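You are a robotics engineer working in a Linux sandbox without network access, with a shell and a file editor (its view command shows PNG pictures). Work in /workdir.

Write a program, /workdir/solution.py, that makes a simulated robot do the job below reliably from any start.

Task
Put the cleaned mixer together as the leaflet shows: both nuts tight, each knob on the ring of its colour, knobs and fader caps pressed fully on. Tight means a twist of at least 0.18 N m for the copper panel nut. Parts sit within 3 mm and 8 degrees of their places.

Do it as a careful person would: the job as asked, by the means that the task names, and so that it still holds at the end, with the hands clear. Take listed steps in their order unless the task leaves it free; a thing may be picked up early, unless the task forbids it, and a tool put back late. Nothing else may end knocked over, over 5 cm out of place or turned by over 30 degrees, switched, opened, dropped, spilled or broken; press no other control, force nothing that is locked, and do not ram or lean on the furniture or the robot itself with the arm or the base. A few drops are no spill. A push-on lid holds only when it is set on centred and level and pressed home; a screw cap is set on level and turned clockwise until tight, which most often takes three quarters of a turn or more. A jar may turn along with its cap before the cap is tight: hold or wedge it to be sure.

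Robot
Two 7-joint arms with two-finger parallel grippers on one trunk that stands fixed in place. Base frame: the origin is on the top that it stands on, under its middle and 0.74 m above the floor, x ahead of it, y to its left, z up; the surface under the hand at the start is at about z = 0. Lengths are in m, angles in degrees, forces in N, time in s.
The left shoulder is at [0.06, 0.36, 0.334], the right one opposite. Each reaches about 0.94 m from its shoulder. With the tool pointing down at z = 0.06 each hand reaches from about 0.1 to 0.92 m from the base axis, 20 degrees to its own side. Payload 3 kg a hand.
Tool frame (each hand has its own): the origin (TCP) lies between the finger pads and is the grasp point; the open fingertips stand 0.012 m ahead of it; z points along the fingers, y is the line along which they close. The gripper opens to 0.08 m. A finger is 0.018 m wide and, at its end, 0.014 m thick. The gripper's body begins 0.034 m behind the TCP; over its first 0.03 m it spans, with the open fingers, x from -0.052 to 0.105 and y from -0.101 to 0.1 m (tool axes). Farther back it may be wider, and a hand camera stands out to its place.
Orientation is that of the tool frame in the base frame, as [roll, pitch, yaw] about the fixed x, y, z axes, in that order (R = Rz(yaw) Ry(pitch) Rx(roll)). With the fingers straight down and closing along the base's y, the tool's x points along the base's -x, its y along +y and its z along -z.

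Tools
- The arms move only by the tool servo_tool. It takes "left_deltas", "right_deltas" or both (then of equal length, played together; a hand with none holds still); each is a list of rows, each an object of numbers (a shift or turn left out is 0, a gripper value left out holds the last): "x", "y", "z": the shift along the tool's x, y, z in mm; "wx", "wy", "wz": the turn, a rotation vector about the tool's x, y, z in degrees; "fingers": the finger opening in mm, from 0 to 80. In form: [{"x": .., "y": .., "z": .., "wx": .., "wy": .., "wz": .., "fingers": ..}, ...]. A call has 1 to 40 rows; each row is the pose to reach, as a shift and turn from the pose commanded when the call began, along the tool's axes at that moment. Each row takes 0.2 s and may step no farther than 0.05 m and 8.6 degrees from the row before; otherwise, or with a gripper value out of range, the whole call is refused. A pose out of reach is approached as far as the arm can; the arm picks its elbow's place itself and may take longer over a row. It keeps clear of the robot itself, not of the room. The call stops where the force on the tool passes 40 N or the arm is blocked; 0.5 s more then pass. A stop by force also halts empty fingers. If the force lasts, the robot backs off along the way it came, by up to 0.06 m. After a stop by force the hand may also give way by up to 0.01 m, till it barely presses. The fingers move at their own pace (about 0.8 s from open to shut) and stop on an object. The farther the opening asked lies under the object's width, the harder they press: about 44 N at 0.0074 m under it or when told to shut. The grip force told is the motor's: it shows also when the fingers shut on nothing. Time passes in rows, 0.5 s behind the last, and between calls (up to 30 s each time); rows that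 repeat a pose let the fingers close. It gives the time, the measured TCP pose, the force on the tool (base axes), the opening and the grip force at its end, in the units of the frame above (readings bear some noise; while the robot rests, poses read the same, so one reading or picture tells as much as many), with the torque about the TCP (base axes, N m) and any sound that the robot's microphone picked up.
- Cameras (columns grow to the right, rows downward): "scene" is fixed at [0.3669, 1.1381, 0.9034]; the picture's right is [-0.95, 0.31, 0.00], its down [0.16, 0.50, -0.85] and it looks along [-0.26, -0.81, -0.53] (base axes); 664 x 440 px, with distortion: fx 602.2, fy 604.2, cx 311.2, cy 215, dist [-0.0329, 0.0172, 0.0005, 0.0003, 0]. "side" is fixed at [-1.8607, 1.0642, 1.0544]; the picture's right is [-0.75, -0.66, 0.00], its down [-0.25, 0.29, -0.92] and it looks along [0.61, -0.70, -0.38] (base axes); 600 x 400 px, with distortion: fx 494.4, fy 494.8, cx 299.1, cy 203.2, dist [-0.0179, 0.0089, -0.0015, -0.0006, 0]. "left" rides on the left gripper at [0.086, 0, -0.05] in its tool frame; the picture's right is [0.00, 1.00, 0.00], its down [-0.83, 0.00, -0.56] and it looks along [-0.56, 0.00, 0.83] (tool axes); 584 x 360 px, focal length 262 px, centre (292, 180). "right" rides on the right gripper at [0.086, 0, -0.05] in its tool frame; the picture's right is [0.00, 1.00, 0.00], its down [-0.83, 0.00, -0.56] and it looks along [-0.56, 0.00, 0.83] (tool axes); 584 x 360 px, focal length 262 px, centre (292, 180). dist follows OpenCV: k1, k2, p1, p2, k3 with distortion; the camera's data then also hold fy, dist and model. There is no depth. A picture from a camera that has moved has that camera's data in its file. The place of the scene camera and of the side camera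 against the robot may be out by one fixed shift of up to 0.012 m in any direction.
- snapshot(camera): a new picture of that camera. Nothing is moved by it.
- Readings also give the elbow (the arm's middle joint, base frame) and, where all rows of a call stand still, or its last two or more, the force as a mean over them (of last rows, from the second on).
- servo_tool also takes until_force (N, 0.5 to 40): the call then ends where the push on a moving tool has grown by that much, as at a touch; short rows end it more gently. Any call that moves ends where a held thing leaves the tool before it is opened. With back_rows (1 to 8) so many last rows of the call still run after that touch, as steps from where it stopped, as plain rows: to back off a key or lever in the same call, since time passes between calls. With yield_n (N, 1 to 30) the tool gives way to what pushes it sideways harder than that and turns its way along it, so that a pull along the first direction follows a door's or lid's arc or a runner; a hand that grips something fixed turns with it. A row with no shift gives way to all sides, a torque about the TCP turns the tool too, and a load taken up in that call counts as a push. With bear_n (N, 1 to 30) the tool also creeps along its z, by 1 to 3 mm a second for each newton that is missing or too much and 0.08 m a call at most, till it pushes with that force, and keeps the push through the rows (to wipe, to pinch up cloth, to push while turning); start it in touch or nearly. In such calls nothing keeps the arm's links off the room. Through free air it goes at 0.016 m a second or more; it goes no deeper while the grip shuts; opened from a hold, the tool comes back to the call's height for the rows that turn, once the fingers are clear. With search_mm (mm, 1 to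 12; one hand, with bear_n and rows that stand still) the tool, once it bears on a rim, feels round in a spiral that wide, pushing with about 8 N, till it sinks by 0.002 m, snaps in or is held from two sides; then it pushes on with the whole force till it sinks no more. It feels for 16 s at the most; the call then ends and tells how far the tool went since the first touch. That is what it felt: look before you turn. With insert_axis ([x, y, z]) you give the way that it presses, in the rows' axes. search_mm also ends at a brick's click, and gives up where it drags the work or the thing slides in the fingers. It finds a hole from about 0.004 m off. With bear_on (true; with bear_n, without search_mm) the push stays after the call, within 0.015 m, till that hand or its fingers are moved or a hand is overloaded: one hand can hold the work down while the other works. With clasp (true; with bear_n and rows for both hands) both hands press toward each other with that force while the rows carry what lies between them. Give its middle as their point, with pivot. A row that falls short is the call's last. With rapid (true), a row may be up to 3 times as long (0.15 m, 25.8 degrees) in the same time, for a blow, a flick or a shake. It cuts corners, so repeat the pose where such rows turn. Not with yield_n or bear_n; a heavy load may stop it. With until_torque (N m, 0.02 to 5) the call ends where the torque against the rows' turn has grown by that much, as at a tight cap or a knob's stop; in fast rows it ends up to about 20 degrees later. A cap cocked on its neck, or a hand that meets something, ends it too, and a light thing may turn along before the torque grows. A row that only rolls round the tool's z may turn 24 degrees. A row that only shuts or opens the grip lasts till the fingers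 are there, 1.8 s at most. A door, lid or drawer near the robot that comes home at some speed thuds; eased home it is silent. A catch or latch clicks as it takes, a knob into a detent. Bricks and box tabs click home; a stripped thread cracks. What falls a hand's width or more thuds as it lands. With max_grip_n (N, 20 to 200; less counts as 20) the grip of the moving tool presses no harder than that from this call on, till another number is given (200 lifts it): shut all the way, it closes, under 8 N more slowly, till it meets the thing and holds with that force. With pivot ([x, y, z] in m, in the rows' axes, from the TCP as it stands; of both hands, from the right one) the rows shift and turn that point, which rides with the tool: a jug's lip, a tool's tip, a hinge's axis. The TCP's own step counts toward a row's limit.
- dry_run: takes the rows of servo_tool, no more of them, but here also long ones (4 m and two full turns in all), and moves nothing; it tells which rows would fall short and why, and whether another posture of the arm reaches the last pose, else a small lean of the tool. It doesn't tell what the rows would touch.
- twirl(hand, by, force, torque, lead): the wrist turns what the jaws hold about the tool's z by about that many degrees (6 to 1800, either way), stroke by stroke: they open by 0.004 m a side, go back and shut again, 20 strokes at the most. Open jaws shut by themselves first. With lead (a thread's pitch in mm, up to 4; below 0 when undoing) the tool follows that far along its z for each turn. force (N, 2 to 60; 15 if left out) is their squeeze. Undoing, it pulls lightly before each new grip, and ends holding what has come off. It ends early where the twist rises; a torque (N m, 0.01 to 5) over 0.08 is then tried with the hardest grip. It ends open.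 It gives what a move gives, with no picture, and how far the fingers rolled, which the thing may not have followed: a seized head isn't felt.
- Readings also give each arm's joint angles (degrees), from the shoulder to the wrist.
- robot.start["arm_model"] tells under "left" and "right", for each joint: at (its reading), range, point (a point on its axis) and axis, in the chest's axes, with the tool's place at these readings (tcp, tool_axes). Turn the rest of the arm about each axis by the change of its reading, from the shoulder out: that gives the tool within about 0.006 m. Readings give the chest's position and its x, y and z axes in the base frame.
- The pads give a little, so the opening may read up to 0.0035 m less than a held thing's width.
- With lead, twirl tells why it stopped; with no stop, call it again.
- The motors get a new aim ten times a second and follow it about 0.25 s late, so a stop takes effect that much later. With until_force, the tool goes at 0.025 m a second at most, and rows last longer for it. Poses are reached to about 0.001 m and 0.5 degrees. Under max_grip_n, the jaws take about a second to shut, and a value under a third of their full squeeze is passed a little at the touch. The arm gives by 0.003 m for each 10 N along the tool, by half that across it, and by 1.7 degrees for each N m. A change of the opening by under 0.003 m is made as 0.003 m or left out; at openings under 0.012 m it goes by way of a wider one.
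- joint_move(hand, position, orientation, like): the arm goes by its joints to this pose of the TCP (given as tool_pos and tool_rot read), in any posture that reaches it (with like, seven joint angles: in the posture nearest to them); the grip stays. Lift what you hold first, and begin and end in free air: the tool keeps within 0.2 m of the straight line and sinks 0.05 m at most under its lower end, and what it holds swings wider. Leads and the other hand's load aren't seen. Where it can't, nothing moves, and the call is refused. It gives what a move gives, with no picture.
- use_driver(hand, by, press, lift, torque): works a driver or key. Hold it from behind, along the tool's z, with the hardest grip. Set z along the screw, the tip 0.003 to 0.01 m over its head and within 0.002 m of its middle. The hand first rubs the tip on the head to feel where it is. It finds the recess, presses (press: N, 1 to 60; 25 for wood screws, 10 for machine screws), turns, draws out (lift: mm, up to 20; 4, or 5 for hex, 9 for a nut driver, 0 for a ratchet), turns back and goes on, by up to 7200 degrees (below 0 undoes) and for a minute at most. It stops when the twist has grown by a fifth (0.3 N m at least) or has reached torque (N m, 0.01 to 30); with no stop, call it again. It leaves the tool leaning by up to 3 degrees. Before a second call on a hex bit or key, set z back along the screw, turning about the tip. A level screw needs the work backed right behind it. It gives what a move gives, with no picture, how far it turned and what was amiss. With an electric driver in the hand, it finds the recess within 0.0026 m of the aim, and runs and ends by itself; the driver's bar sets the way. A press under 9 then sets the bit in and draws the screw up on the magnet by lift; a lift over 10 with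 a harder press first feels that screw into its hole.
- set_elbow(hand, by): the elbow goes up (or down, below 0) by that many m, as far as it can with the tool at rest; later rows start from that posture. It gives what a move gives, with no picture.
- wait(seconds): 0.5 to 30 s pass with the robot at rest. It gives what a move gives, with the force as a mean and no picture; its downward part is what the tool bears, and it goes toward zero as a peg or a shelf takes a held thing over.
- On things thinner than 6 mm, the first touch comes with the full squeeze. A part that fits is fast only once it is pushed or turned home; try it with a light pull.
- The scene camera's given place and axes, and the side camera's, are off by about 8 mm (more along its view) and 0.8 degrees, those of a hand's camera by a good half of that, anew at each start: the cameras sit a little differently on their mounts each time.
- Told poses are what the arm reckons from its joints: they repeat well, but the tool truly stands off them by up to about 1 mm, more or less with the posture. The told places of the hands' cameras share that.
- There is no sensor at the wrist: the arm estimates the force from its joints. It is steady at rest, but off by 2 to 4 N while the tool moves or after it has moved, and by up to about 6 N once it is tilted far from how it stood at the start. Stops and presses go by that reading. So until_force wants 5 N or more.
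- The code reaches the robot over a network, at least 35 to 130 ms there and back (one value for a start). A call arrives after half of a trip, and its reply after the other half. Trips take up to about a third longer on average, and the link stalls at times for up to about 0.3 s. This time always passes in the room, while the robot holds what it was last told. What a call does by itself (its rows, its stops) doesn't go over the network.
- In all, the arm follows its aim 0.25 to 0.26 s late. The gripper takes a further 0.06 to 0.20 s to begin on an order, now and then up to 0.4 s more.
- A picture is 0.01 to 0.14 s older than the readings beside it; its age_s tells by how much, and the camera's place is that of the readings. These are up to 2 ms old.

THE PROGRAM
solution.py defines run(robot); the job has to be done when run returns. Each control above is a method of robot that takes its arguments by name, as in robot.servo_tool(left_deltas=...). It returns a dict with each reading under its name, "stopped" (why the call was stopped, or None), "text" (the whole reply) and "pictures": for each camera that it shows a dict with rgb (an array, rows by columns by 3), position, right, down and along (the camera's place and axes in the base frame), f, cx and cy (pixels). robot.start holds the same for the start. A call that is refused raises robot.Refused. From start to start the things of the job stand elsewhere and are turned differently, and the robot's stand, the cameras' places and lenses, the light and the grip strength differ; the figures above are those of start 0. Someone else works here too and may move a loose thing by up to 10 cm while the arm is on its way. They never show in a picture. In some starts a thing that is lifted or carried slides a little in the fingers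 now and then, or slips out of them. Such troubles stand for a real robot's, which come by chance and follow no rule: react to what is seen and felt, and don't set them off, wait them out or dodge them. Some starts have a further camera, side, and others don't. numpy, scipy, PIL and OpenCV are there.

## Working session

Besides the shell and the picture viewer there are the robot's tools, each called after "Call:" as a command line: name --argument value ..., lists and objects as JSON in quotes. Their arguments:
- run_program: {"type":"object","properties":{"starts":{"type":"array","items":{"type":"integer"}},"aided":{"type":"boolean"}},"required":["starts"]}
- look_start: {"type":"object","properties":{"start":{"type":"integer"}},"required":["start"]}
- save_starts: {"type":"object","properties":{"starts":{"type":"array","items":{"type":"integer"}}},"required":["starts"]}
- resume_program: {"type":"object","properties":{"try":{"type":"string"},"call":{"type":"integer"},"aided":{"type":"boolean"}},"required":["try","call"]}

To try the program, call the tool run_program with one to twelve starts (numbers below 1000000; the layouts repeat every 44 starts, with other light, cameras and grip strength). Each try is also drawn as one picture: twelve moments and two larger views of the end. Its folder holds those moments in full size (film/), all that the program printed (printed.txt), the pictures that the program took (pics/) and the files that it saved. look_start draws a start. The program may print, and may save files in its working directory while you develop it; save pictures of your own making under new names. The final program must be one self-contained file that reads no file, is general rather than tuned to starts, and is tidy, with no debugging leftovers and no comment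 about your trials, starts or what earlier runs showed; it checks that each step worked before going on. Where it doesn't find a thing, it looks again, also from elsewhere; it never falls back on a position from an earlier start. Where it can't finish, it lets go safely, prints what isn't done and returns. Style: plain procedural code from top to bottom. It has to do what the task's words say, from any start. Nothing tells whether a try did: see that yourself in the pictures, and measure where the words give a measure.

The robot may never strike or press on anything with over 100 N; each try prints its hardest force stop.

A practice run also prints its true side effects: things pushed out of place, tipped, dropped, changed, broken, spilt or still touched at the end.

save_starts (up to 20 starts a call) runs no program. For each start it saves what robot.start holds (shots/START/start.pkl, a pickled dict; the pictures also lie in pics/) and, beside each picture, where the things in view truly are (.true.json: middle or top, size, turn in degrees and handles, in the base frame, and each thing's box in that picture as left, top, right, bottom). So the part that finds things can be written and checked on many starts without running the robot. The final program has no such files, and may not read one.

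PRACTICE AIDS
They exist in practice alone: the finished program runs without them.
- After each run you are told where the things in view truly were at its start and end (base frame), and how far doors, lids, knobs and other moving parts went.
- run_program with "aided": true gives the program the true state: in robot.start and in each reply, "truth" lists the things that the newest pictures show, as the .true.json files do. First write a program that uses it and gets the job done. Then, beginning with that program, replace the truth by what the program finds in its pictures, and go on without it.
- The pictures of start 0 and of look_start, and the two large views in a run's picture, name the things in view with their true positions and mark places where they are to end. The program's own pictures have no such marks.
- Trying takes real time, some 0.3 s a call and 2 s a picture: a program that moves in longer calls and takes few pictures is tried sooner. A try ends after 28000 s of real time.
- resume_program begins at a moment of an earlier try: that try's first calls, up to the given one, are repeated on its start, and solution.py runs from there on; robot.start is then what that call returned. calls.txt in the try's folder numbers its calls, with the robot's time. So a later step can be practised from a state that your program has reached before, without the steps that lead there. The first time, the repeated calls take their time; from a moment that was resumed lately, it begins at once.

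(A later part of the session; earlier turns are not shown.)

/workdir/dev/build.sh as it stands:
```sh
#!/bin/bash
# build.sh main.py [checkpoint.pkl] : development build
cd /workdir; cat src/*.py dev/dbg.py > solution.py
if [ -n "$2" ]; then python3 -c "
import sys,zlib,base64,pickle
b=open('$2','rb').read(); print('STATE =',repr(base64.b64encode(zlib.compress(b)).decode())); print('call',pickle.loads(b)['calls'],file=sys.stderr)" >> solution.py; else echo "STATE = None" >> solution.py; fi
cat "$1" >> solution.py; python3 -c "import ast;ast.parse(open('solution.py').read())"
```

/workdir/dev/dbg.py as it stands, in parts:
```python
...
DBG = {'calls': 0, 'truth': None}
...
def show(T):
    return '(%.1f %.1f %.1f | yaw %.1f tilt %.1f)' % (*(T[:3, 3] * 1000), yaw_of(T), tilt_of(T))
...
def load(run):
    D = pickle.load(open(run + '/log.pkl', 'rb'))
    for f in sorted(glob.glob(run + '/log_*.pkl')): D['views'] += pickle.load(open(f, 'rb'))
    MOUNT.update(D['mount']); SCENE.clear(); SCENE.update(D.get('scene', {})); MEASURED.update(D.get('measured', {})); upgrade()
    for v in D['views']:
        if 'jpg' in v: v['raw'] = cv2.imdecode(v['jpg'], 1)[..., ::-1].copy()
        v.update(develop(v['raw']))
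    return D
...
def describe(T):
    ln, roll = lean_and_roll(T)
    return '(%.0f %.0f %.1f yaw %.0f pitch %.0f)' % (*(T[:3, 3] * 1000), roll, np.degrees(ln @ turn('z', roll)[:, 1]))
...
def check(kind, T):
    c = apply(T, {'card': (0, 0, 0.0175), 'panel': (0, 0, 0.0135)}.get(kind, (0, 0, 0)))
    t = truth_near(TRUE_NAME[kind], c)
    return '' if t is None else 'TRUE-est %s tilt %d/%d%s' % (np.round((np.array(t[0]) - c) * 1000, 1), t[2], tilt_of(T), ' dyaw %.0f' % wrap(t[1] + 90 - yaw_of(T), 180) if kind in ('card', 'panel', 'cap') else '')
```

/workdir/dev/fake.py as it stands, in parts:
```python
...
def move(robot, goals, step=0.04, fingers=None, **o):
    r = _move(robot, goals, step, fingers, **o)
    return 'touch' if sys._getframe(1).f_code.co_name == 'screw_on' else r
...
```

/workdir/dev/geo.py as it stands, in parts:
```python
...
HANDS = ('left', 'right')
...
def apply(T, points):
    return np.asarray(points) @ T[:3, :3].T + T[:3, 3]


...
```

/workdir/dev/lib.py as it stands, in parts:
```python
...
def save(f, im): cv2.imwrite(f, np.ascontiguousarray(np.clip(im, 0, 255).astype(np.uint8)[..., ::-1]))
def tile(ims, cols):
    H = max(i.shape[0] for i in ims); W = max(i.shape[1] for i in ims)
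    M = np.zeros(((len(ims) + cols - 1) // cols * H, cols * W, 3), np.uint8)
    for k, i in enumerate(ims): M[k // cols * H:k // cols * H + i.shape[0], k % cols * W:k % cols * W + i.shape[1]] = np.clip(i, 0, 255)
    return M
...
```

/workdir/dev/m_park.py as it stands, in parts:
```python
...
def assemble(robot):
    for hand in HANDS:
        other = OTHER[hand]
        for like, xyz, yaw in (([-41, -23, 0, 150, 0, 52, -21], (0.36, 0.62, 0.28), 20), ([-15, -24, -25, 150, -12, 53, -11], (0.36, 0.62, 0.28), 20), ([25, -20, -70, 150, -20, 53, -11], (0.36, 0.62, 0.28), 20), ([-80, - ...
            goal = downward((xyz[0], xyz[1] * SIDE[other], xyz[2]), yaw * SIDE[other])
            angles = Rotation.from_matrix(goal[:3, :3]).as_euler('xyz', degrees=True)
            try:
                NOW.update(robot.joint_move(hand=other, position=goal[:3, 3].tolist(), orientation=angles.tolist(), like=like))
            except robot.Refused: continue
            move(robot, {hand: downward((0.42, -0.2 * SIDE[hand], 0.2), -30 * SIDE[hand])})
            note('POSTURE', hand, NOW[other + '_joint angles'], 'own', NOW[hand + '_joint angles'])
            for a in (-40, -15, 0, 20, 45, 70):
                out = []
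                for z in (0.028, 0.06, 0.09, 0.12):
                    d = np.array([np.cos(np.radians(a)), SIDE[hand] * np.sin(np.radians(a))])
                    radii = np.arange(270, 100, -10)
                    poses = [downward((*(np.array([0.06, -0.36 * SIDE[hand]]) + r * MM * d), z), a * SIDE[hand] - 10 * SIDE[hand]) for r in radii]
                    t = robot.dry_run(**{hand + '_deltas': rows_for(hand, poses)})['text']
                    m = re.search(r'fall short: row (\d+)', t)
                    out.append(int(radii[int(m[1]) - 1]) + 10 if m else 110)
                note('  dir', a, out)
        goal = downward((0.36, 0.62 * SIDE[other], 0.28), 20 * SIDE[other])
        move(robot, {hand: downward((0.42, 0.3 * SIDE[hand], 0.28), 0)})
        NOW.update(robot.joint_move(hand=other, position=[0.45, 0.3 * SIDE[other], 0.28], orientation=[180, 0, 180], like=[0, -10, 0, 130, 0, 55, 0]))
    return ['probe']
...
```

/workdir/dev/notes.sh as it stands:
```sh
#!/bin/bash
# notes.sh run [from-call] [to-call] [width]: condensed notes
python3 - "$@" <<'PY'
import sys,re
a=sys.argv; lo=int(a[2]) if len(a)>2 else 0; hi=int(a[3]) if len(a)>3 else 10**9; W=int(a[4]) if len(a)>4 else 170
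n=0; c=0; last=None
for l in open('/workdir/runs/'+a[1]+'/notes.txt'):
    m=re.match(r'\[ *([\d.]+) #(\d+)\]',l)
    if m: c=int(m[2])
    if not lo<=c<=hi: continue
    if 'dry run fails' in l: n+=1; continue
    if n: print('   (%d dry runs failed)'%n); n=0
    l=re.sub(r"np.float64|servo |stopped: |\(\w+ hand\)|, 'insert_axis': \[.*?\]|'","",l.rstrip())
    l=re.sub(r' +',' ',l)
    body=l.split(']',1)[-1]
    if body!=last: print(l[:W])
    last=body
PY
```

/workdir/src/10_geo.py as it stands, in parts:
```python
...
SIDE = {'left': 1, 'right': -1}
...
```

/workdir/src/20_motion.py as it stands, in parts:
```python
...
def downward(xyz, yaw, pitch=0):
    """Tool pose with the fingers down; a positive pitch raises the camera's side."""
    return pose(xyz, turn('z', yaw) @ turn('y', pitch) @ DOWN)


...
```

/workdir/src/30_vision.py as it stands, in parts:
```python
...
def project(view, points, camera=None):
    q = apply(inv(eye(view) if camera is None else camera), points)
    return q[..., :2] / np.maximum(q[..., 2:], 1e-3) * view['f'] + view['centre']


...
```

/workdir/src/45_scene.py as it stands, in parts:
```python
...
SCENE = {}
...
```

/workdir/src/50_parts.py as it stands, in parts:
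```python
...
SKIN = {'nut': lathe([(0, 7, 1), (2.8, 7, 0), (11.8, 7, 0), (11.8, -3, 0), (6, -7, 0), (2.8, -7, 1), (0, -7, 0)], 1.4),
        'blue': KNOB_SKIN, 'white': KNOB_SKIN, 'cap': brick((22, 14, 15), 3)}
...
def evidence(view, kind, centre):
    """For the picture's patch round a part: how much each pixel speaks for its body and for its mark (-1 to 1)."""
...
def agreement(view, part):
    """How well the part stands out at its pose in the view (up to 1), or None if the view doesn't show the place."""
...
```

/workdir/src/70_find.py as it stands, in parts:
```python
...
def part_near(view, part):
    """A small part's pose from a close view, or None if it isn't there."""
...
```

```bash
cd /workdir; grep -v joint_move runs/023_start7/notes.txt | cut -c1-170
```

```text
[   4.2 #2] POSTURE left [-40.0, -22.4, -0.9, 150.3, -0.4, 52.2, -20.8] own [44.0, 29.0, 15.2, 98.9, -9.3, 53.2, 32.8]
[   4.2 #6]   dir -40 [280, 280, 280, 280]
[   4.2 #10]   dir -15 [280, 280, 280, 280]
[   4.2 #14]   dir 0 [220, 210, 220, 230]
[   4.2 #18]   dir 20 [210, 210, 210, 180]
[   4.2 #22]   dir 45 [220, 220, 210, 200]
[   4.2 #26]   dir 70 [220, 220, 210, 190]
[  10.5 #28] POSTURE left [-15.4, -24.9, -25.3, 150.2, -12.9, 53.0, -10.7] own [44.0, 29.0, 15.2, 99.0, -9.2, 53.1, 32.9]
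[  10.5 #32]   dir -40 [280, 280, 280, 280]
[  10.5 #36]   dir -15 [280, 280, 280, 280]
[  10.5 #40]   dir 0 [210, 210, 210, 190]
[  10.5 #44]   dir 20 [210, 210, 220, 180]
[  10.5 #48]   dir 45 [220, 220, 210, 180]
[  10.5 #52]   dir 70 [220, 220, 210, 200]
[  16.8 #54] POSTURE left [16.9, -39.4, -55.6, 148.3, -36.4, 61.8, 7.7] own [43.9, 29.1, 15.2, 98.8, -9.0, 53.4, 32.8]
[  16.8 #58]   dir -40 [280, 280, 280, 280]
[  16.8 #62]   dir -15 [280, 280, 280, 280]
[  16.8 #66]   dir 0 [210, 210, 210, 190]
[  16.8 #70]   dir 20 [210, 210, 210, 180]
[  16.8 #74]   dir 45 [220, 220, 210, 180]
[  16.8 #78]   dir 70 [220, 220, 210, 180]
[  25.0 #80] POSTURE left [-76.4, -21.0, -3.6, 149.0, -1.6, 51.7, -19.0] own [44.0, 29.2, 15.2, 98.6, -9.0, 53.5, 32.9]
[  25.0 #84]   dir -40 [280, 280, 280, 280]
[  25.0 #88]   dir -15 [280, 280, 280, 280]
[  25.0 #92]   dir 0 [210, 220, 230, 250]
[  25.0 #96]   dir 20 [210, 210, 210, 200]
[  25.0 #100]   dir 45 [210, 210, 210, 180]
[  25.0 #104]   dir 70 [210, 210, 210, 180]
[  40.7 #108] POSTURE right [-40.1, -22.6, -0.8, 150.5, -0.5, 52.0, -20.6] own [23.3, 34.9, 40.1, 98.1, -26.0, 56.5, 42.9]
[  40.7 #112]   dir -40 [280, 280, 280, 280]
[  40.7 #116]   dir -15 [280, 280, 280, 280]
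[  40.7 #120]   dir 0 [210, 220, 220, 230]
[  40.7 #124]   dir 20 [210, 210, 210, 180]
[  40.7 #128]   dir 45 [210, 210, 210, 200]
[  40.7 #132]   dir 70 [210, 210, 210, 190]
[  47.0 #134] POSTURE right [-15.2, -24.8, -25.4, 150.1, -13.1, 53.2, -10.8] own [23.2, 34.9, 40.0, 98.3, -26.0, 56.3, 42.7]
[  47.0 #138]   dir -40 [280, 280, 280, 280]
[  47.0 #142]   dir -15 [280, 280, 280, 280]
[  47.0 #146]   dir 0 [210, 210, 210, 200]
[  47.0 #150]   dir 20 [210, 210, 210, 180]
[  47.0 #154]   dir 45 [210, 210, 210, 180]
[  47.0 #158]   dir 70 [210, 210, 210, 200]
[  53.6 #160] POSTURE right [16.9, -39.5, -55.4, 148.4, -36.5, 61.9, 7.6] own [23.5, 35.2, 39.8, 97.6, -26.0, 57.2, 42.7]
[  53.6 #164]   dir -40 [280, 280, 280, 280]
[  53.6 #168]   dir -15 [280, 280, 280, 280]
[  53.6 #172]   dir 0 [210, 210, 210, 180]
[  53.6 #176]   dir 20 [210, 210, 210, 180]
[  53.6 #180]   dir 45 [210, 220, 210, 180]
[  53.6 #184]   dir 70 [210, 210, 210, 180]
[  61.6 #186] POSTURE right [-76.2, -20.9, -3.7, 148.9, -1.9, 51.8, -18.5] own [23.5, 34.8, 39.7, 98.3, -26.4, 56.3, 43.1]
[  61.6 #190]   dir -40 [280, 280, 280, 280]
[  61.6 #194]   dir -15 [280, 280, 280, 280]
[  61.6 #198]   dir 0 [210, 220, 230, 250]
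[  61.6 #202]   dir 20 [220, 220, 210, 200]
[  61.6 #206]   dir 45 [220, 220, 210, 180]
[  61.6 #210]   dir 70 [210, 210, 210, 180]
[  71.2 #212] END ['probe'] []
```

```bash
cd /workdir; python3 - <<'E'
s=open('dev/m_park.py').read()
s=s.replace("for hand in HANDS:\n        other","for hand in HANDS[:1]:\n        other")
s=s.replace("move(robot, {hand: downward((0.42, -0.2 * SIDE[hand], 0.2), -30 * SIDE[hand])})","move(robot, {hand: downward((0.40, -0.33 * SIDE[hand], 0.15), 185 * SIDE[hand])})")
s=s.replace("a * SIDE[hand] - 10 * SIDE[hand])","(a + 180) * SIDE[hand])").replace("(-40, -15, 0, 20, 45, 70)","(-30, -15, 0, 20, 45)")
open('dev/m_park.py','w').write(s)
E
dev/build.sh dev/m_park.py
```

```text
(no output)
```

Call:
run_program --starts '[7]' --aided true

```text
start 7: the program ran to its end; ended at 39 s after 92 calls; force stops 0; side effects: none; picture: runs/024_start7/film.png
truly, at the start (base frame, m): channel card middle [0.42, -0.27, 0.031], turned -90.0 degrees; channel card middle [0.501, -0.468, 0.031], turned -160.0 degrees; channel card middle [0.364, -0.493, 0.031], turned 52.0 degrees; mixer panel middle [0.41, 0.16, 0.04], turned -90.0 degrees; copper panel nut middle [0.193, 0.042, 0.007], turned 107.0 degrees; copper panel nut middle [0.195, 0.147, 0.007], turned -79.0 degrees; blue knob middle [0.24, -0.363, 0.021], turned -158.0 degrees; white knob middle [0.166, -0.083, 0.009], turned -40.0 degrees; fader cap middle [0.271, -0.45, 0.02], turned -180.0 degrees; blue knob middle [0.234, -0.212, 0.021], turned 150.0 degrees; white knob middle [0.191, -0.106, 0.009], turned 17.0 degrees; fader cap middle [0.221, -0.461, 0.02], turned -77.0 degrees; blue knob middle [0.266, 0.081, 0.021], turned 120.0 degrees; white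 knob middle [0.173, -0.212, 0.009], turned 130.0 degrees; fader cap middle [0.265, -0.124, 0.02], turned -16.0 degrees; mixer leaflet middle [0.641, -0.1, 0.133], turned -90.0 degrees
truly, at the end (base frame, m): channel card middle [0.42, -0.27, 0.031], turned -90.0 degrees; channel card middle [0.501, -0.468, 0.031], turned -160.0 degrees; channel card middle [0.364, -0.493, 0.031], turned 52.0 degrees; mixer panel middle [0.41, 0.16, 0.04], turned -90.0 degrees; copper panel nut middle [0.193, 0.042, 0.007], turned 107.0 degrees; copper panel nut middle [0.195, 0.147, 0.007], turned -79.0 degrees; blue knob middle [0.24, -0.363, 0.021], turned -158.0 degrees; white knob middle [0.166, -0.083, 0.009], turned -40.0 degrees; blue knob middle [0.234, -0.212, 0.021], turned 150.0 degrees; white knob middle [0.191, -0.106, 0.009], turned 17.0 degrees; blue knob middle [0.266, 0.081, 0.021], turned 120.0 degrees; white knob middle [0.173, -0.212, 0.009], turned 130.0 degrees; fader cap middle [0.265, -0.124, 0.02], turned -16.0 degrees; mixer case middle [0.415, -0.1, 0.037], turned -90.0 degrees; mixer leaflet middle [0.641, -0.1, 0.133], turned -90.0 degrees; brown job board middle [0.365, -0.1, 0.012], turned -90.0 degrees
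Not done: probe
```

```bash
cd /workdir; grep -v joint_move runs/024_start7/notes.txt | cut -c1-170
```

```text
[   8.1 #3] POSTURE left [-40.0, -22.4, -0.9, 150.3, -0.4, 52.2, -20.7] own [46.1, 57.0, 29.4, 63.1, -26.9, 66.0, -100.0]
[   8.1 #7]   dir -30 [280, 280, 280, 280]
[   8.1 #11]   dir -15 [280, 280, 280, 280]
[   8.1 #15]   dir 0 [160, 190, 220, 230]
[   8.1 #19]   dir 20 [160, 180, 170, 180]
[   8.1 #23]   dir 45 [170, 190, 190, 200]
[  13.7 #25] POSTURE left [-15.8, -24.8, -25.0, 150.2, -12.7, 53.0, -11.2] own [46.1, 56.9, 29.4, 63.5, -26.9, 65.7, -99.8]
[  13.7 #29]   dir -30 [280, 280, 280, 280]
[  13.7 #33]   dir -15 [280, 280, 280, 280]
[  13.7 #37]   dir 0 [160, 160, 190, 190]
[  13.7 #41]   dir 20 [160, 170, 160, 160]
[  13.7 #45]   dir 45 [160, 160, 170, 170]
[  19.3 #47] POSTURE left [16.8, -39.3, -55.4, 148.3, -36.4, 61.9, 7.7] own [46.0, 56.9, 29.6, 63.6, -26.8, 65.7, -100.1]
[  19.3 #51]   dir -30 [280, 280, 280, 280]
[  19.3 #55]   dir -15 [280, 280, 280, 280]
[  19.3 #59]   dir 0 [150, 150, 170, 140]
[  19.3 #63]   dir 20 [160, 160, 160, 120]
[  19.3 #67]   dir 45 [160, 160, 160, 130]
[  26.7 #69] POSTURE left [-76.3, -21.0, -3.7, 149.0, -1.7, 51.9, -18.7] own [46.4, 57.3, 29.3, 62.7, -27.0, 66.5, -100.2]
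[  26.7 #73]   dir -30 [280, 280, 280, 280]
[  26.7 #77]   dir -15 [280, 280, 280, 280]
[  26.7 #81]   dir 0 [170, 190, 230, 250]
[  26.7 #85]   dir 20 [170, 190, 190, 200]
[  26.7 #89]   dir 45 [160, 170, 180, 180]
[  38.8 #92] END ['probe'] []
```

```bash
cd /workdir; grep -h "joint_move\|travel stopped\|REFUSED" runs/021_start*/notes.txt runs/018_start*/notes.txt | grep -v "other arm" | cut -c1-20,60-260 | head -30; for r in runs/021_start*; do echo $r $(grep -c joint_move $r/notes.txt) $(grep -c "travel stopped" $r/notes.txt) $(grep -c "dry run fails" $r/notes.txt); done
```

```text
[ 224.1 #136]   join.36, -0.62, 0.28]} stopped: None pos [ 359.5 -620.2  279.8] F [-1.4, 1.6, 0.0] M [-0.15, -0.23, -0.08] w 0.08 q [-40.3, -22.6, -0.6, 150.5, -0.5, 52.1, -20.6] 
[ 278.0 #159] travelheld thing left the tool (171.2 30.9 68.4 | yaw -105.3 tilt 179.8) goal (480.7 -190.9 98.6 | yaw -135.4 tilt 179.8)
[ 654.3 #304] travelld thing left the tool (287.6 -270.8 70.5 | yaw 17.9 tilt 179.7) goal (453.2 53.6 103.1 | yaw 179.1 tilt 179.9)
[ 182.6 #109]   join.36, -0.62, 0.28]} stopped: None pos [ 360.5 -620.1  280.1] F [0.2, -0.9, 0.6] M [0.01, 0.0, -0.01] w 0.0798 q [-40.2, -22.4, -0.7, 150.3, -0.4, 52.2, -20.6] 
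[ 400.9 #191] travel9 87.2 | yaw -0.3 tilt 179.7) goal (215.5 343.5 86.5 | yaw -0.0 tilt 180.0)
[ 639.0 #283] travel1 89.5 | yaw 30.1 tilt 179.9) goal (240.8 -362.7 88.5 | yaw 30.0 tilt 180.0)
[ 643.5 #286] travel2 111.5 | yaw 30.1 tilt 179.6) goal (240.8 -362.7 88.5 | yaw 15.0 tilt 180.0)
[ 648.4 #289] travel7 88.3 | yaw 0.2 tilt 179.8) goal (240.8 -362.7 88.5 | yaw -0.0 tilt 180.0)
[ 652.0 #292] travel9 88.6 | yaw -2.3 tilt 179.8) goal (240.8 -362.7 88.5 | yaw -15.0 tilt 180.0)
[ 656.7 #295] travel0 88.4 | yaw -30.2 tilt 179.6) goal (240.8 -362.7 88.5 | yaw -30.0 tilt 180.0)
[ 660.9 #298] travel0 89.0 | yaw -37.9 tilt 179.8) goal (240.8 -362.7 88.5 | yaw -45.0 tilt 180.0)
[ 756.1 #400]   REFUothing moved
[ 759.4 #404]   REFUothing moved
[ 762.7 #408]   REFUothing moved
[ 772.2 #413]   join36, 0.62, 0.28]} stopped: None pos [360.3 620.2 280.2] F [-0.5, -1.4, 0.5] M [0.15, -0.09, 0.01] w 0.0654 q [-40.6, -22.4, -0.2, 150.2, -0.2, 52.3, -20.7] hardest press of base, trunk or arm so far: 31
[ 814.2 #436] travel2 88.4 | yaw -30.2 tilt 179.7) goal (240.8 -362.7 88.5 | yaw -30.0 tilt 180.0)
[ 819.5 #439] travel6 103.0 | yaw -37.8 tilt 179.9) goal (240.8 -362.7 88.5 | yaw -45.0 tilt 180.0)
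[ 825.9 #442] travel6 88.5 | yaw 44.9 tilt 179.8) goal (240.8 -362.7 88.5 | yaw 45.0 tilt 180.0)
[ 832.6 #445] travel5 88.5 | yaw 135.0 tilt 179.7) goal (240.8 -362.7 88.5 | yaw 135.0 tilt 180.0)
[ 874.8 #463]   join36, 0.62, 0.28]} stopped: None pos [360.1 620.  280. ] F [-0.5, -0.6, -0.7] M [0.07, -0.08, 0.07] w 0.0291 q [-40.4, -22.5, -0.5, 150.4, -0.3, 52.2, -20.7] hardest press of base, trunk or arm so far: 3
[1122.3 #516]   join.36, -0.62, 0.28]} stopped: None pos [ 359.7 -620.   280.2] F [1.3, 0.1, 1.6] M [-0.12, 0.15, -0.04] w 0.0799 q [-40.3, -22.5, -0.7, 150.3, -0.3, 52.4, -20.9] 
[1200.7 #544]   join.36, -0.62, 0.28]} stopped: None pos [ 360.1 -620.5  280.2] F [-0.4, 1.4, 1.3] M [-0.26, 0.07, 0.01] w 0.0799 q [-40.3, -22.3, -0.6, 150.1, -0.4, 52.6, -20.7] 
[1240.8 #558]   join.36, -0.62, 0.28]} stopped: None pos [ 359.9 -620.   280. ] F [1.4, 1.5, 1.2] M [-0.17, 0.28, -0.01] w 0.0799 q [-39.9, -22.5, -1.0, 150.3, -0.4, 52.3, -20.5] 
[ 279.8 #150] travel4 87.2 | yaw -15.0 tilt 179.7) goal (215.3 319.7 86.5 | yaw -15.0 tilt 180.0)
[ 284.0 #153] travel3 115.4 | yaw -14.5 tilt 179.9) goal (215.3 319.7 86.5 | yaw -0.0 tilt 180.0)
[ 286.9 #156] travel3 115.6 | yaw -14.5 tilt 179.9) goal (215.3 319.7 86.5 | yaw -30.0 tilt 180.0)
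[ 424.1 #221] travelheld thing left the tool (254.9 31.5 77.5 | yaw -169.8 tilt 162.6) goal (408.2 -344.4 58.5 | yaw 150.0 tilt 128.0)
[1417.1 #1028] travee held thing left the tool (398.8 -364.2 73.6 | yaw 122.1 tilt 139.0) goal (401.0 -372.8 61.8 | yaw 120.0 tilt 139.0)
[1444.2 #1051] trave.6 256.0 | yaw 133.7 tilt 139.5) goal (421.2 -354.6 88.8 | yaw 143.3 tilt 152.0)
[1451.7 #1055] trave.4 101.5 | yaw -30.1 tilt 128.0) goal (419.3 -353.2 90.2 | yaw -36.7 tilt 128.0)
runs/021_start0 1 0 3
runs/021_start10 0 1 0
runs/021_start11 0 1 1
runs/021_start14 0 0 0
runs/021_start2 0 0 1
runs/021_start4 0 0 0
runs/021_start5 0 0 0
runs/021_start6 1 1 4
runs/021_start7 5 11 13
runs/021_start8 3 0 12
```

```bash
cd /workdir; dev/notes.sh 021_start8 1 1000 150 | grep -v "^\[.*\] \[\|rests at\|on?\|face \|agreement\|mixer (\|in hand\|found\|rejected\|text: heard" | cut -c1-150 | head -90
```

```text
[ 3.5 #4] layout (412.1 5.1 30.0 | yaw -180.0 tilt 0.0) 0.9107407331466675 (408.1 262.3 19.4 | yaw 0.1 tilt 0.3)
[ 3.5 #4] board (413.2 4.4 30.0 | yaw 0.1 tilt 0.0) leaflet (549.1 28.7 0.0 | yaw 0.1 tilt 0.0)
[ 34.0 #19] measured left (414.9 0.4 30.2 | yaw -0.2 tilt 0.0) (414.9 0.4 30.0 | yaw -0.1 tilt 0.1) [1. 1.]
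[ 67.3 #35] measured right (415.2 0.9 29.6 | yaw -0.1 tilt 0.1) (414.9 0.5 29.3 | yaw -0.1 tilt 0.1) [1. 1.]
[ 67.3 #35] layout (415.7 0.6 30.0 | yaw -180.0 tilt 0.0) 0.9473658204078674 (410.5 260.3 25.7 | yaw -0.1 tilt 0.2)
[ 67.3 #35] board (415.1 0.7 30.0 | yaw -0.1 tilt 0.0) leaflet (551.1 24.5 0.0 | yaw -0.1 tilt 0.0)
[ 67.3 #35] cards [(458.1 -155.9 13.8 | yaw -173.6 tilt 1.6)]
[ 67.3 #35] cards [(458.1 -155.9 13.8 | yaw -173.6 tilt 1.6), (423.2 -391.0 13.9 | yaw 7.2 tilt 1.1), (426.5 -233.0 13.9 | yaw 165.9 tilt 0.3)]
[ 67.3 #35] CHECKPOINT cards
[ 67.3 #36] grasp card right (455 -157 28.8 yaw 6 pitch -0) straight cost 9 open 30
[ 75.0 #38] inspect card (458.4 -154.7 13.6 | yaw -173.4 tilt 0.2) TRUE-est [-0.4 -0.3 -0.1] tilt 0/0 dyaw 0
[ 75.0 #39] grasp card right (455 -155 28.6 yaw 7 pitch 0) straight cost 9 open 30
[ 81.5 #42] gripped 14.0 for 14.0 27.9 off [-0.32 0.74 0.35]
[ 106.1 #58] down to 0.8
[ 115.6 #63] seated? card (415.6 55.7 32.1 | yaw -0.0 tilt 0.6) seat (415.1 55.7 31.1 | yaw -0.1 tilt 0.1) 0.86 worst 1.7 TRUE-est [-0.7 -0.5 -0.6] ti
[ 115.6 #64] grasp card right (424 -232 28.9 yaw -14 pitch 0) straight cost 9 open 30
[ 119.0 #66] inspect card (426.4 -233.8 13.6 | yaw 165.8 tilt 0.2) TRUE-est [-0.4 -0.1 -0.1] tilt 0/0 dyaw 0
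[ 119.0 #67] grasp card right (424 -233 28.6 yaw -14 pitch 0) straight cost 9 open 30
[ 125.3 #70] gripped 14.0 for 14.0 28.0 off [-0.23 -0.55 0.14]
[ 149.2 #86] down to 0.9
[ 158.7 #91] seated? card (415.8 0.3 32.0 | yaw -0.2 tilt 0.3) seat (415.1 0.7 31.0 | yaw -0.1 tilt 0.1) 0.99 worst 1.6 TRUE-est [ 0.1 -0.3 -0.5] tilt
[ 158.7 #92] grasp card right (426 -391 28.9 yaw 7 pitch 0) straight cost 0 open 30
[ 162.6 #94] inspect card (423.7 -391.5 13.5 | yaw 7.3 tilt 0.2) TRUE-est [-0.7 -0.4 -0. ] tilt 0/0 dyaw -0
[ 162.6 #95] grasp card right (427 -391 28.5 yaw 7 pitch 0) straight cost 0 open 30
[ 169.0 #98] gripped 14.0 for 14.0 27.9 off [ 0.01 -0.6 0.25]
[ 187.3 #110] down to 0.7
[ 191.6 #114] seated? card (414.4 -54.7 31.9 | yaw -0.1 tilt 0.3) seat (415.0 -54.3 31.0 | yaw -0.1 tilt 0.1) 0.96 worst 1.5 TRUE-est [-0.5 -0.3 -0.4]
[ 191.6 #114] CHECKPOINT panel
[ 197.4 #117] grasp panel left (410 353 50.6 yaw -0 pitch 0) straight cost -9 open 30
[ 200.8 #119] inspect panel (409.9 260.5 26.4 | yaw -0.1 tilt 0.1) TRUE-est [ 0.1 -0.5 0.1] tilt 0/0 dyaw 0
[ 200.8 #120] grasp panel left (410 353 50.6 yaw -0 pitch 0) straight cost -9 open 30
[ 207.7 #123] gripped 8.6 for 9.0 27.6 off [ 0.03 0.42 -0.16]
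[ 224.7 #134] down to 0.7
[ 229.6 #138] seated? panel (416.0 -0.0 54.9 | yaw 0.0 tilt 0.4) seat (414.9 0.4 54.1 | yaw -0.2 tilt 0.0) 0.86 worst 1.8 TRUE-est [ 0.1 0. -0.4] tilt
[ 229.6 #138] CHECKPOINT survey
[ 254.5 #150] CHECKPOINT step0
[ 254.5 #151] grasp nut right (234 71 26.5 yaw 75 pitch 0) straight cost 11 open 35
[ 276.0 #153] inspect nut (234.1 71.5 19.0 | yaw 0.0 tilt 0.0) TRUE-est [-0.1 -0.5 -0. ] tilt 0/0
[ 276.0 #154] grasp nut right (234 72 26.5 yaw 75 pitch 0) straight cost 11 open 35
[ 285.2 #157] gripped 22.7 for 22.6 27.8 off [-0.02 0.5 -0.01]
[ 303.9 #168] pulled up 0.0
[ 408.7 #192] tight at round 6
[ 411.3 #194] CHECKPOINT step1
   (5 dry runs failed)
[ 411.3 #200] grasp nut right (168 243 15.9 yaw 105 pitch -15) move cost 107 open 35
[ 419.0 #202] inspect nut (166.7 245.9 7.0 | yaw 0.0 tilt 0.0) TRUE-est [ 0.3 -0.9 -0. ] tilt 0/0
[ 419.0 #203] grasp nut right (167 244 15.9 yaw 105 pitch -15) move cost 107 open 35
[ 427.6 #206] gripped 22.7 for 22.6 27.6 off [-0.04 0.58 0.18]
[ 428.8 #208] set down nut (280 150 28.0 yaw 90 pitch -15) cost 7
[ 439.4 #214] grasp nut right (281 152 26.5 yaw 90 pitch 0) straight cost 11 open 35
[ 442.2 #216] inspect nut (280.3 151.1 19.0 | yaw 0.0 tilt 0.0) TRUE-est [-0.3 -0.1 -0. ] tilt 0/0
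[ 442.2 #217] grasp nut right (280 151 26.5 yaw 90 pitch 0) straight cost 11 open 35
[ 449.8 #220] gripped 22.7 for 22.6 28.2 off [-0.25 0.35 0.19]
[ 468.1 #231] pulled up 0.1
[ 572.9 #255] tight at round 6
[ 575.7 #257] CHECKPOINT step2
[ 575.7 #258] grasp blue right (288 253 28.5 yaw 0 pitch 0) straight cost 8 open 28
[ 580.3 #260] inspect blue (288.0 253.3 21.0 | yaw 0.0 tilt 0.0) TRUE-est [-0. -0.3 -0. ] tilt 0/0
[ 580.3 #261] grasp blue right (288 253 28.5 yaw 0 pitch 0) straight cost 8 open 28
[ 588.9 #264] gripped 15.1 for 15.7 27.9 off [ 0.28 -0.13 -0.01]
[ 609.2 #275] pressed to -0.7 [heard: snap]
[ 612.4 #277] CHECKPOINT step3
[ 619.6 #280] grasp blue left (261 -231 28.5 yaw -90 pitch 0) straight cost 8 open 28
[ 628.1 #283] inspect blue (261.5 -230.5 21.0 | yaw 0.0 tilt 0.0) TRUE-est [-0.5 -0.5 -0. ] tilt 0/0
[ 628.1 #284] grasp blue left (261 -231 28.5 yaw -90 pitch 0) straight cost 8 open 28
[ 637.4 #287] gripped 0.0 for 15.7 22.1 off [ 0.53 0.32 -0.3 ]
[ 640.1 #290] grasp blue left (261 -231 28.5 yaw -90 pitch 0) straight cost 8 open 28
[ 643.0 #292] inspect blue False TRUE-est [ 70.4 -22.6 16.3] tilt 0/90
[ 643.0 #292] lost blue near [ 0.26 -0.25 0. ]
[ 670.5 #302] grasp blue left (335 -270 28.5 yaw -90 pitch 0) straight cost 8 open 28
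[ 678.8 #305] inspect blue (335.7 -270.2 21.0 | yaw 0.0 tilt 0.0) TRUE-est [-0.7 -0.8 -0. ] tilt 0/0
[ 678.8 #306] grasp blue left (336 -270 28.5 yaw -90 pitch 0) straight cost 8 open 28
[ 687.7 #309] gripped 15.5 for 15.7 28.2 off [-0.22 0.24 -0.11]
[ 704.7 #318] pressed to -4.1 [heard: snap]
[ 708.0 #320] CHECKPOINT step4
[ 708.0 #321] grasp blue left (167 -24 16.8 yaw -30 pitch -28) move cost 246 open 28
[ 713.1 #323] inspect blue (169.9 -25.7 9.0 | yaw -11.7 tilt 180.0) TRUE-est [ 0.1 -0.3 -0. ] tilt 180/179
[ 713.1 #324] grasp blue left (167 -24 16.8 yaw -30 pitch -28) move cost 246 open 28
[ 723.5 #327] gripped 15.5 for 15.8 27.9 off [ 0.56 0.05 -0.72]
[ 724.9 #329] set down blue (424 -243 28.5 yaw -150 pitch 52) cost 140
[ 737.9 #335] grasp blue left (432 -238 30.2 yaw -150 pitch -28) move cost 146 open 28
[ 742.8 #337] inspect blue (421.6 -242.3 20.3 | yaw -145.9 tilt 90.0) TRUE-est [ 4.4 3.3 -0.3] tilt 88/90
[ 752.9 #341] grasp blue right (420 -239 28.8 yaw -56 pitch -28) move cost 145 open 28
[ 759.0 #343] inspect blue (426.0 -238.3 20.3 | yaw 122.8 tilt 90.0) TRUE-est [-0. -0.7 -0.3] tilt 88/90
[ 765.6 #346] grasp blue left (429 -236 28.8 yaw -147 pitch -28) move cost 146 open 28
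[ 773.6 #349] inspect blue (426.5 -239.2 20.3 | yaw 121.1 tilt 90.0) TRUE-est [-0.5 0.2 -0.3] tilt 88/90
[ 773.6 #350] grasp blue left (429 -237 28.8 yaw -149 pitch -28) move cost 145 open 28
[ 782.9 #353] gripped 15.1 for 15.7 28.2 off [-0.09 0.07 -0.32]
[ 784.2 #355] set down blue (392 -269 28.5 yaw -180 pitch 52) cost 32
[ 795.5 #360] grasp blue left (400 -270 30.6 yaw 180 pitch 0) straight cost 8 open 28
```

```bash
cd /workdir; dev/notes.sh 021_start8 455 1000 150 | grep "grasp\|joint_move\|set down\|CHECK\|dry\|lost\|travel" | cut -c1-130 | head -50; dev/notes.sh 021_start2 403 440 170 | head -30; dev/notes.sh 021_start11 429 470 170 | head -30
```

```text
[ 978.4 #455] grasp cap left (293 -174 27.0 yaw -61 pitch 0) straight cost 10 open 33
[ 982.7 #458] grasp cap left (294 -173 27.0 yaw -61 pitch 0) straight cost 11 open 33
[1010.2 #471] CHECKPOINT step9
[1010.2 #472] grasp cap left (246 -154 27.0 yaw -104 pitch 0) straight cost 7 open 25
[1013.8 #475] grasp cap left (247 -154 27.0 yaw -105 pitch 0) straight cost 7 open 25
[1041.6 #488] CHECKPOINT step10
[1041.6 #489] grasp cap left (195 -260 16.3 yaw -168 pitch -15) move cost 130 open 36
[1050.0 #492] lost cap near [ 0.19 -0.26 0.01]
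[1083.7 #503] grasp cap left (195 -260 16.3 yaw -169 pitch -15) move cost 130 open 36
[1092.6 #506] lost cap near [ 0.19 -0.26 0.01]
[1122.3 #516] joint_move {hand: right, position: [0.36, -0.62, 0.28]} None pos [ 359.7 -620. 280.2] F [1.3, 0.1, 1.6] M [-0.12, 0.
[1122.3 #517] grasp cap left (195 -260 16.3 yaw -168 pitch -15) move cost 130 open 36
[1131.2 #520] lost cap near [ 0.19 -0.26 0.01]
[1163.2 #531] grasp cap left (195 -260 16.3 yaw -169 pitch -15) move cost 130 open 36
[1172.1 #534] lost cap near [ 0.19 -0.26 0.01]
[1200.7 #544] joint_move {hand: right, position: [0.36, -0.62, 0.28]} None pos [ 360.1 -620.5 280.2] F [-0.4, 1.4, 1.3] M [-0.26, 
[1200.7 #545] grasp cap left (195 -260 16.3 yaw -169 pitch -15) move cost 130 open 36
[1209.6 #548] lost cap near [ 0.19 -0.26 0.01]
[1240.8 #558] joint_move {hand: right, position: [0.36, -0.62, 0.28]} None pos [ 359.9 -620. 280. ] F [1.4, 1.5, 1.2] M [-0.17, 0.
[1240.8 #559] grasp cap left (195 -260 16.3 yaw -169 pitch -15) move cost 130 open 36
[1249.8 #563] grasp cap left (195 -260 16.3 yaw -174 pitch -15) move cost 130 open 36
[1260.5 #568] set down cap (311 -178 28.6 yaw -150 pitch -15) cost 8
[1272.2 #575] grasp cap left (310 -179 27.3 yaw -150 pitch 0) straight cost 10 open 33
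[1275.0 #578] grasp cap left (309 -179 27.0 yaw -130 pitch 0) straight cost 11 open 33
[1301.6 #591] CHECKPOINT final
[ 849.5 #403] CHECKPOINT step10
   (1 dry runs failed)
[ 849.5 #405] grasp cap left (190 -330 17.7 yaw -180 pitch -28) move cost 266 open 31
[ 858.1 #408] agreement 0.58
[ 858.1 #408] inspect cap (181.6 -330.3 2.9 | yaw -86.9 tilt 125.5) TRUE-est [0.4 0.3 4.1] tilt 90/125 dyaw -80
[ 858.1 #408] no grasp for cap (181.6 -330.3 2.9 | yaw -86.9 tilt 125.5)
[ 880.5 #411] END [the fader cap at (-40, 55) mm is not on] []
[ 899.4 #429] CHECKPOINT step10
[ 899.4 #430] grasp cap left (200 -265 17.7 yaw -175 pitch -24) move cost 157 open 36
[ 907.7 #433] agreement 0.22
[ 907.7 #433] inspect cap (187.9 -264.9 2.9 | yaw 59.2 tilt 58.4) TRUE-est [ 9.1 -0.1 5.1] tilt 0/58 dyaw 66
[ 907.7 #433] no grasp for cap (187.9 -264.9 2.9 | yaw 59.2 tilt 58.4)
[ 929.1 #436] END [the fader cap at (-40, 55) mm is not on] []
```

```bash
cd /workdir; cat > dev/a50.py <<'E'
exec(open('/workdir/dev/lib.py').read())
ims=[]
for run,calls in (('021_start8',(492,562)),('021_start2',(408,)),('021_start11',(433,))):
    D=load('runs/'+run)
    for c in calls:
        v=min(D['views'],key=lambda v:abs(v['call']-c))
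        print(run,v['call'],v['id'],describe(v['tool']))
        ims.append(v['raw'])
save('/tmp/a.png',tile(ims,2))
E
python3 dev/a50.py
```

```text
021_start8 492 70 (196 -260 76.4 yaw -168 pitch -15)
021_start8 562 85 (196 -261 78.9 yaw -169 pitch -15)
021_start2 408 59 (190 -330 77.4 yaw -179 pitch -28)
021_start11 433 64 (199 -266 77.8 yaw -175 pitch -24)
```

View /tmp/a.png

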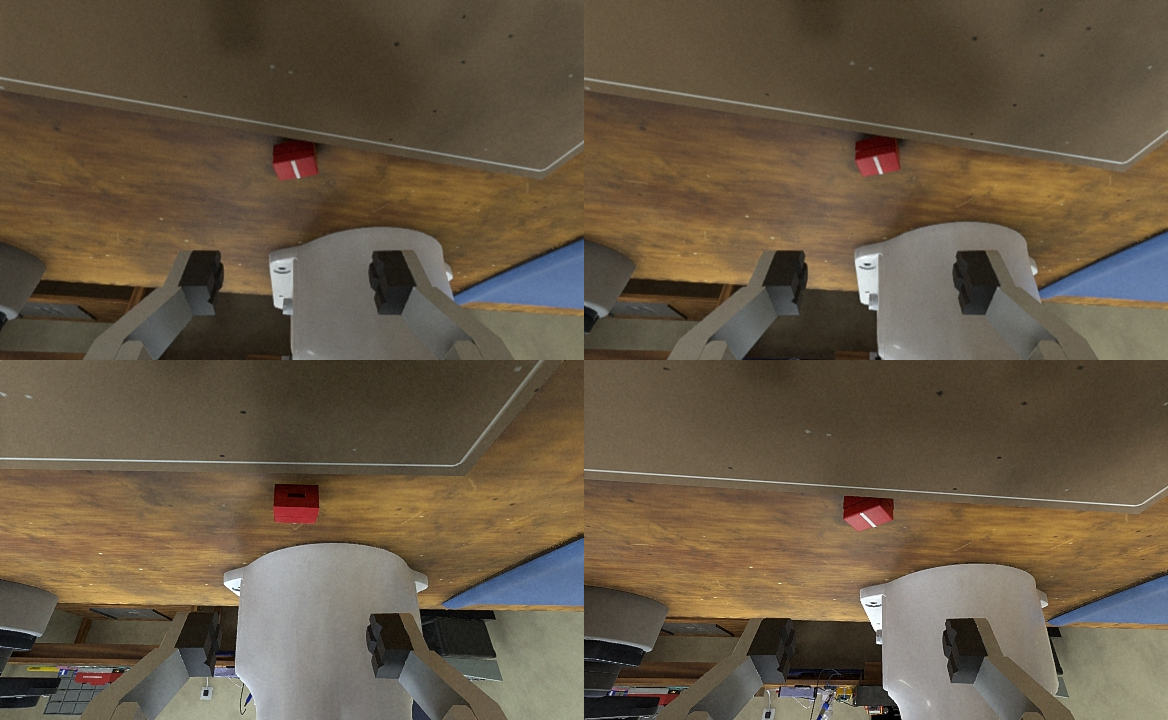

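```bash
cd /workdir; cat > dev/a51.py <<'E'
exec(open('/workdir/dev/lib.py').read())
import copy
ims=[]
for run,c in (('021_start8',492),('021_start2',408),('021_start11',433)):
    D=load('runs/'+run)
    cp=pickle.load(open('runs/%s/cp_step10.pkl'%run,'rb')); SCENE.update(cp['scene'])
    v=min(D['views'],key=lambda v:abs(v['call']-c))
    DBG['truth']=v['truth']
    part=SCENE['loose'][0]
    sv=[w for w in D['views'] if w['tag']=='survey']
    print(run,len(SCENE['loose']),show(part['pose']),part['sure'],check('cap',part['pose']),'agree',agreement(v,part),[agreement(w,part) for w in sv])
    P0=part['pose'].copy()
    for k in range(3):
        p=dict(part,views=sv)
        T=part_near(v,p)
        print('   ',T is not None and show(T),check('cap',p['pose']))
    patch=evidence(v,'cap',P0[:3,3])
    row=[]
    for T in (P0,p['pose']):
        im=np.dstack([(patch['body']+1)*127,(patch['mark']+1)*127,patch['seen']*80]).astype(np.uint8)
        im=cv2.resize(im,None,fx=2,fy=2,interpolation=cv2.INTER_NEAREST)
        cv2.polylines(im,[cv2.convexHull(np.int32((project(v,apply(T,SKIN['cap'][:,:3]))-patch['corner']+.5)*2))],True,(0,255,255))
        ims.append(im)
save('/tmp/a.png',tile(ims,4))
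E
python3 dev/a51.py
```

```text
021_start8 1 (193.1 -260.5 7.5 | yaw 116.9 tilt 0.0) 0.8346262849101066 TRUE-est [-0.1 -0.5  0.5] tilt 0/0 dyaw 0 agree 0.1106568033150117 [None, None, np.float64(0.8255420545658143), np.float64(0.8211477371987955)]
  agreement 0.14
    False TRUE-est [-0.2 -0.2  0.5] tilt 0/0 dyaw 4
  agreement 0.14
    False TRUE-est [-0.2 -0.2  0.5] tilt 0/0 dyaw 4
  agreement 0.14
    False TRUE-est [-0.2 -0.3  0.5] tilt 0/0 dyaw 5
021_start2 1 (182.5 -330.0 7.5 | yaw 90.0 tilt 180.0) 0.8698941833933885 TRUE-est [-0.5  0.  -0.5] tilt 90/179 dyaw -77 agree 0.13449982304339878 [None, None, np.float64(0.7982486423626396), np.float64(0.9164101150977203)]
  agreement 0.56
    (182.6 -330.0 3.4 | yaw -89.2 tilt 127.2) TRUE-est [-0.6  0.   3.6] tilt 90/127 dyaw -78
  agreement 0.58
    (181.7 -330.2 2.8 | yaw -88.4 tilt 126.1) TRUE-est [0.3 0.2 4.2] tilt 90/126 dyaw -79
  agreement 0.58
    (181.8 -330.0 2.9 | yaw -89.3 tilt 126.1) TRUE-est [0.2 0.  4.1] tilt 90/126 dyaw -78
021_start11 1 (196.6 -265.8 7.5 | yaw -54.8 tilt 0.0) 0.778623327089073 TRUE-est [0.4 0.8 0.5] tilt 0/0 dyaw -0 agree -0.16876293658930433 [None, None, np.float64(0.7879081013572424), np.float64(0.7668386381012606)]
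  agreement 0.2
    (187.6 -264.7 2.3 | yaw 62.1 tilt 57.2) TRUE-est [ 9.4 -0.3  5.7] tilt 0/57 dyaw 63
  agreement 0.06
    False TRUE-est [ 6.2 -5.2  5.4] tilt 0/70 dyaw -58
  agreement 0.11
    False TRUE-est [ 2.8 -0.9 -0.4] tilt 0/52 dyaw 47
```

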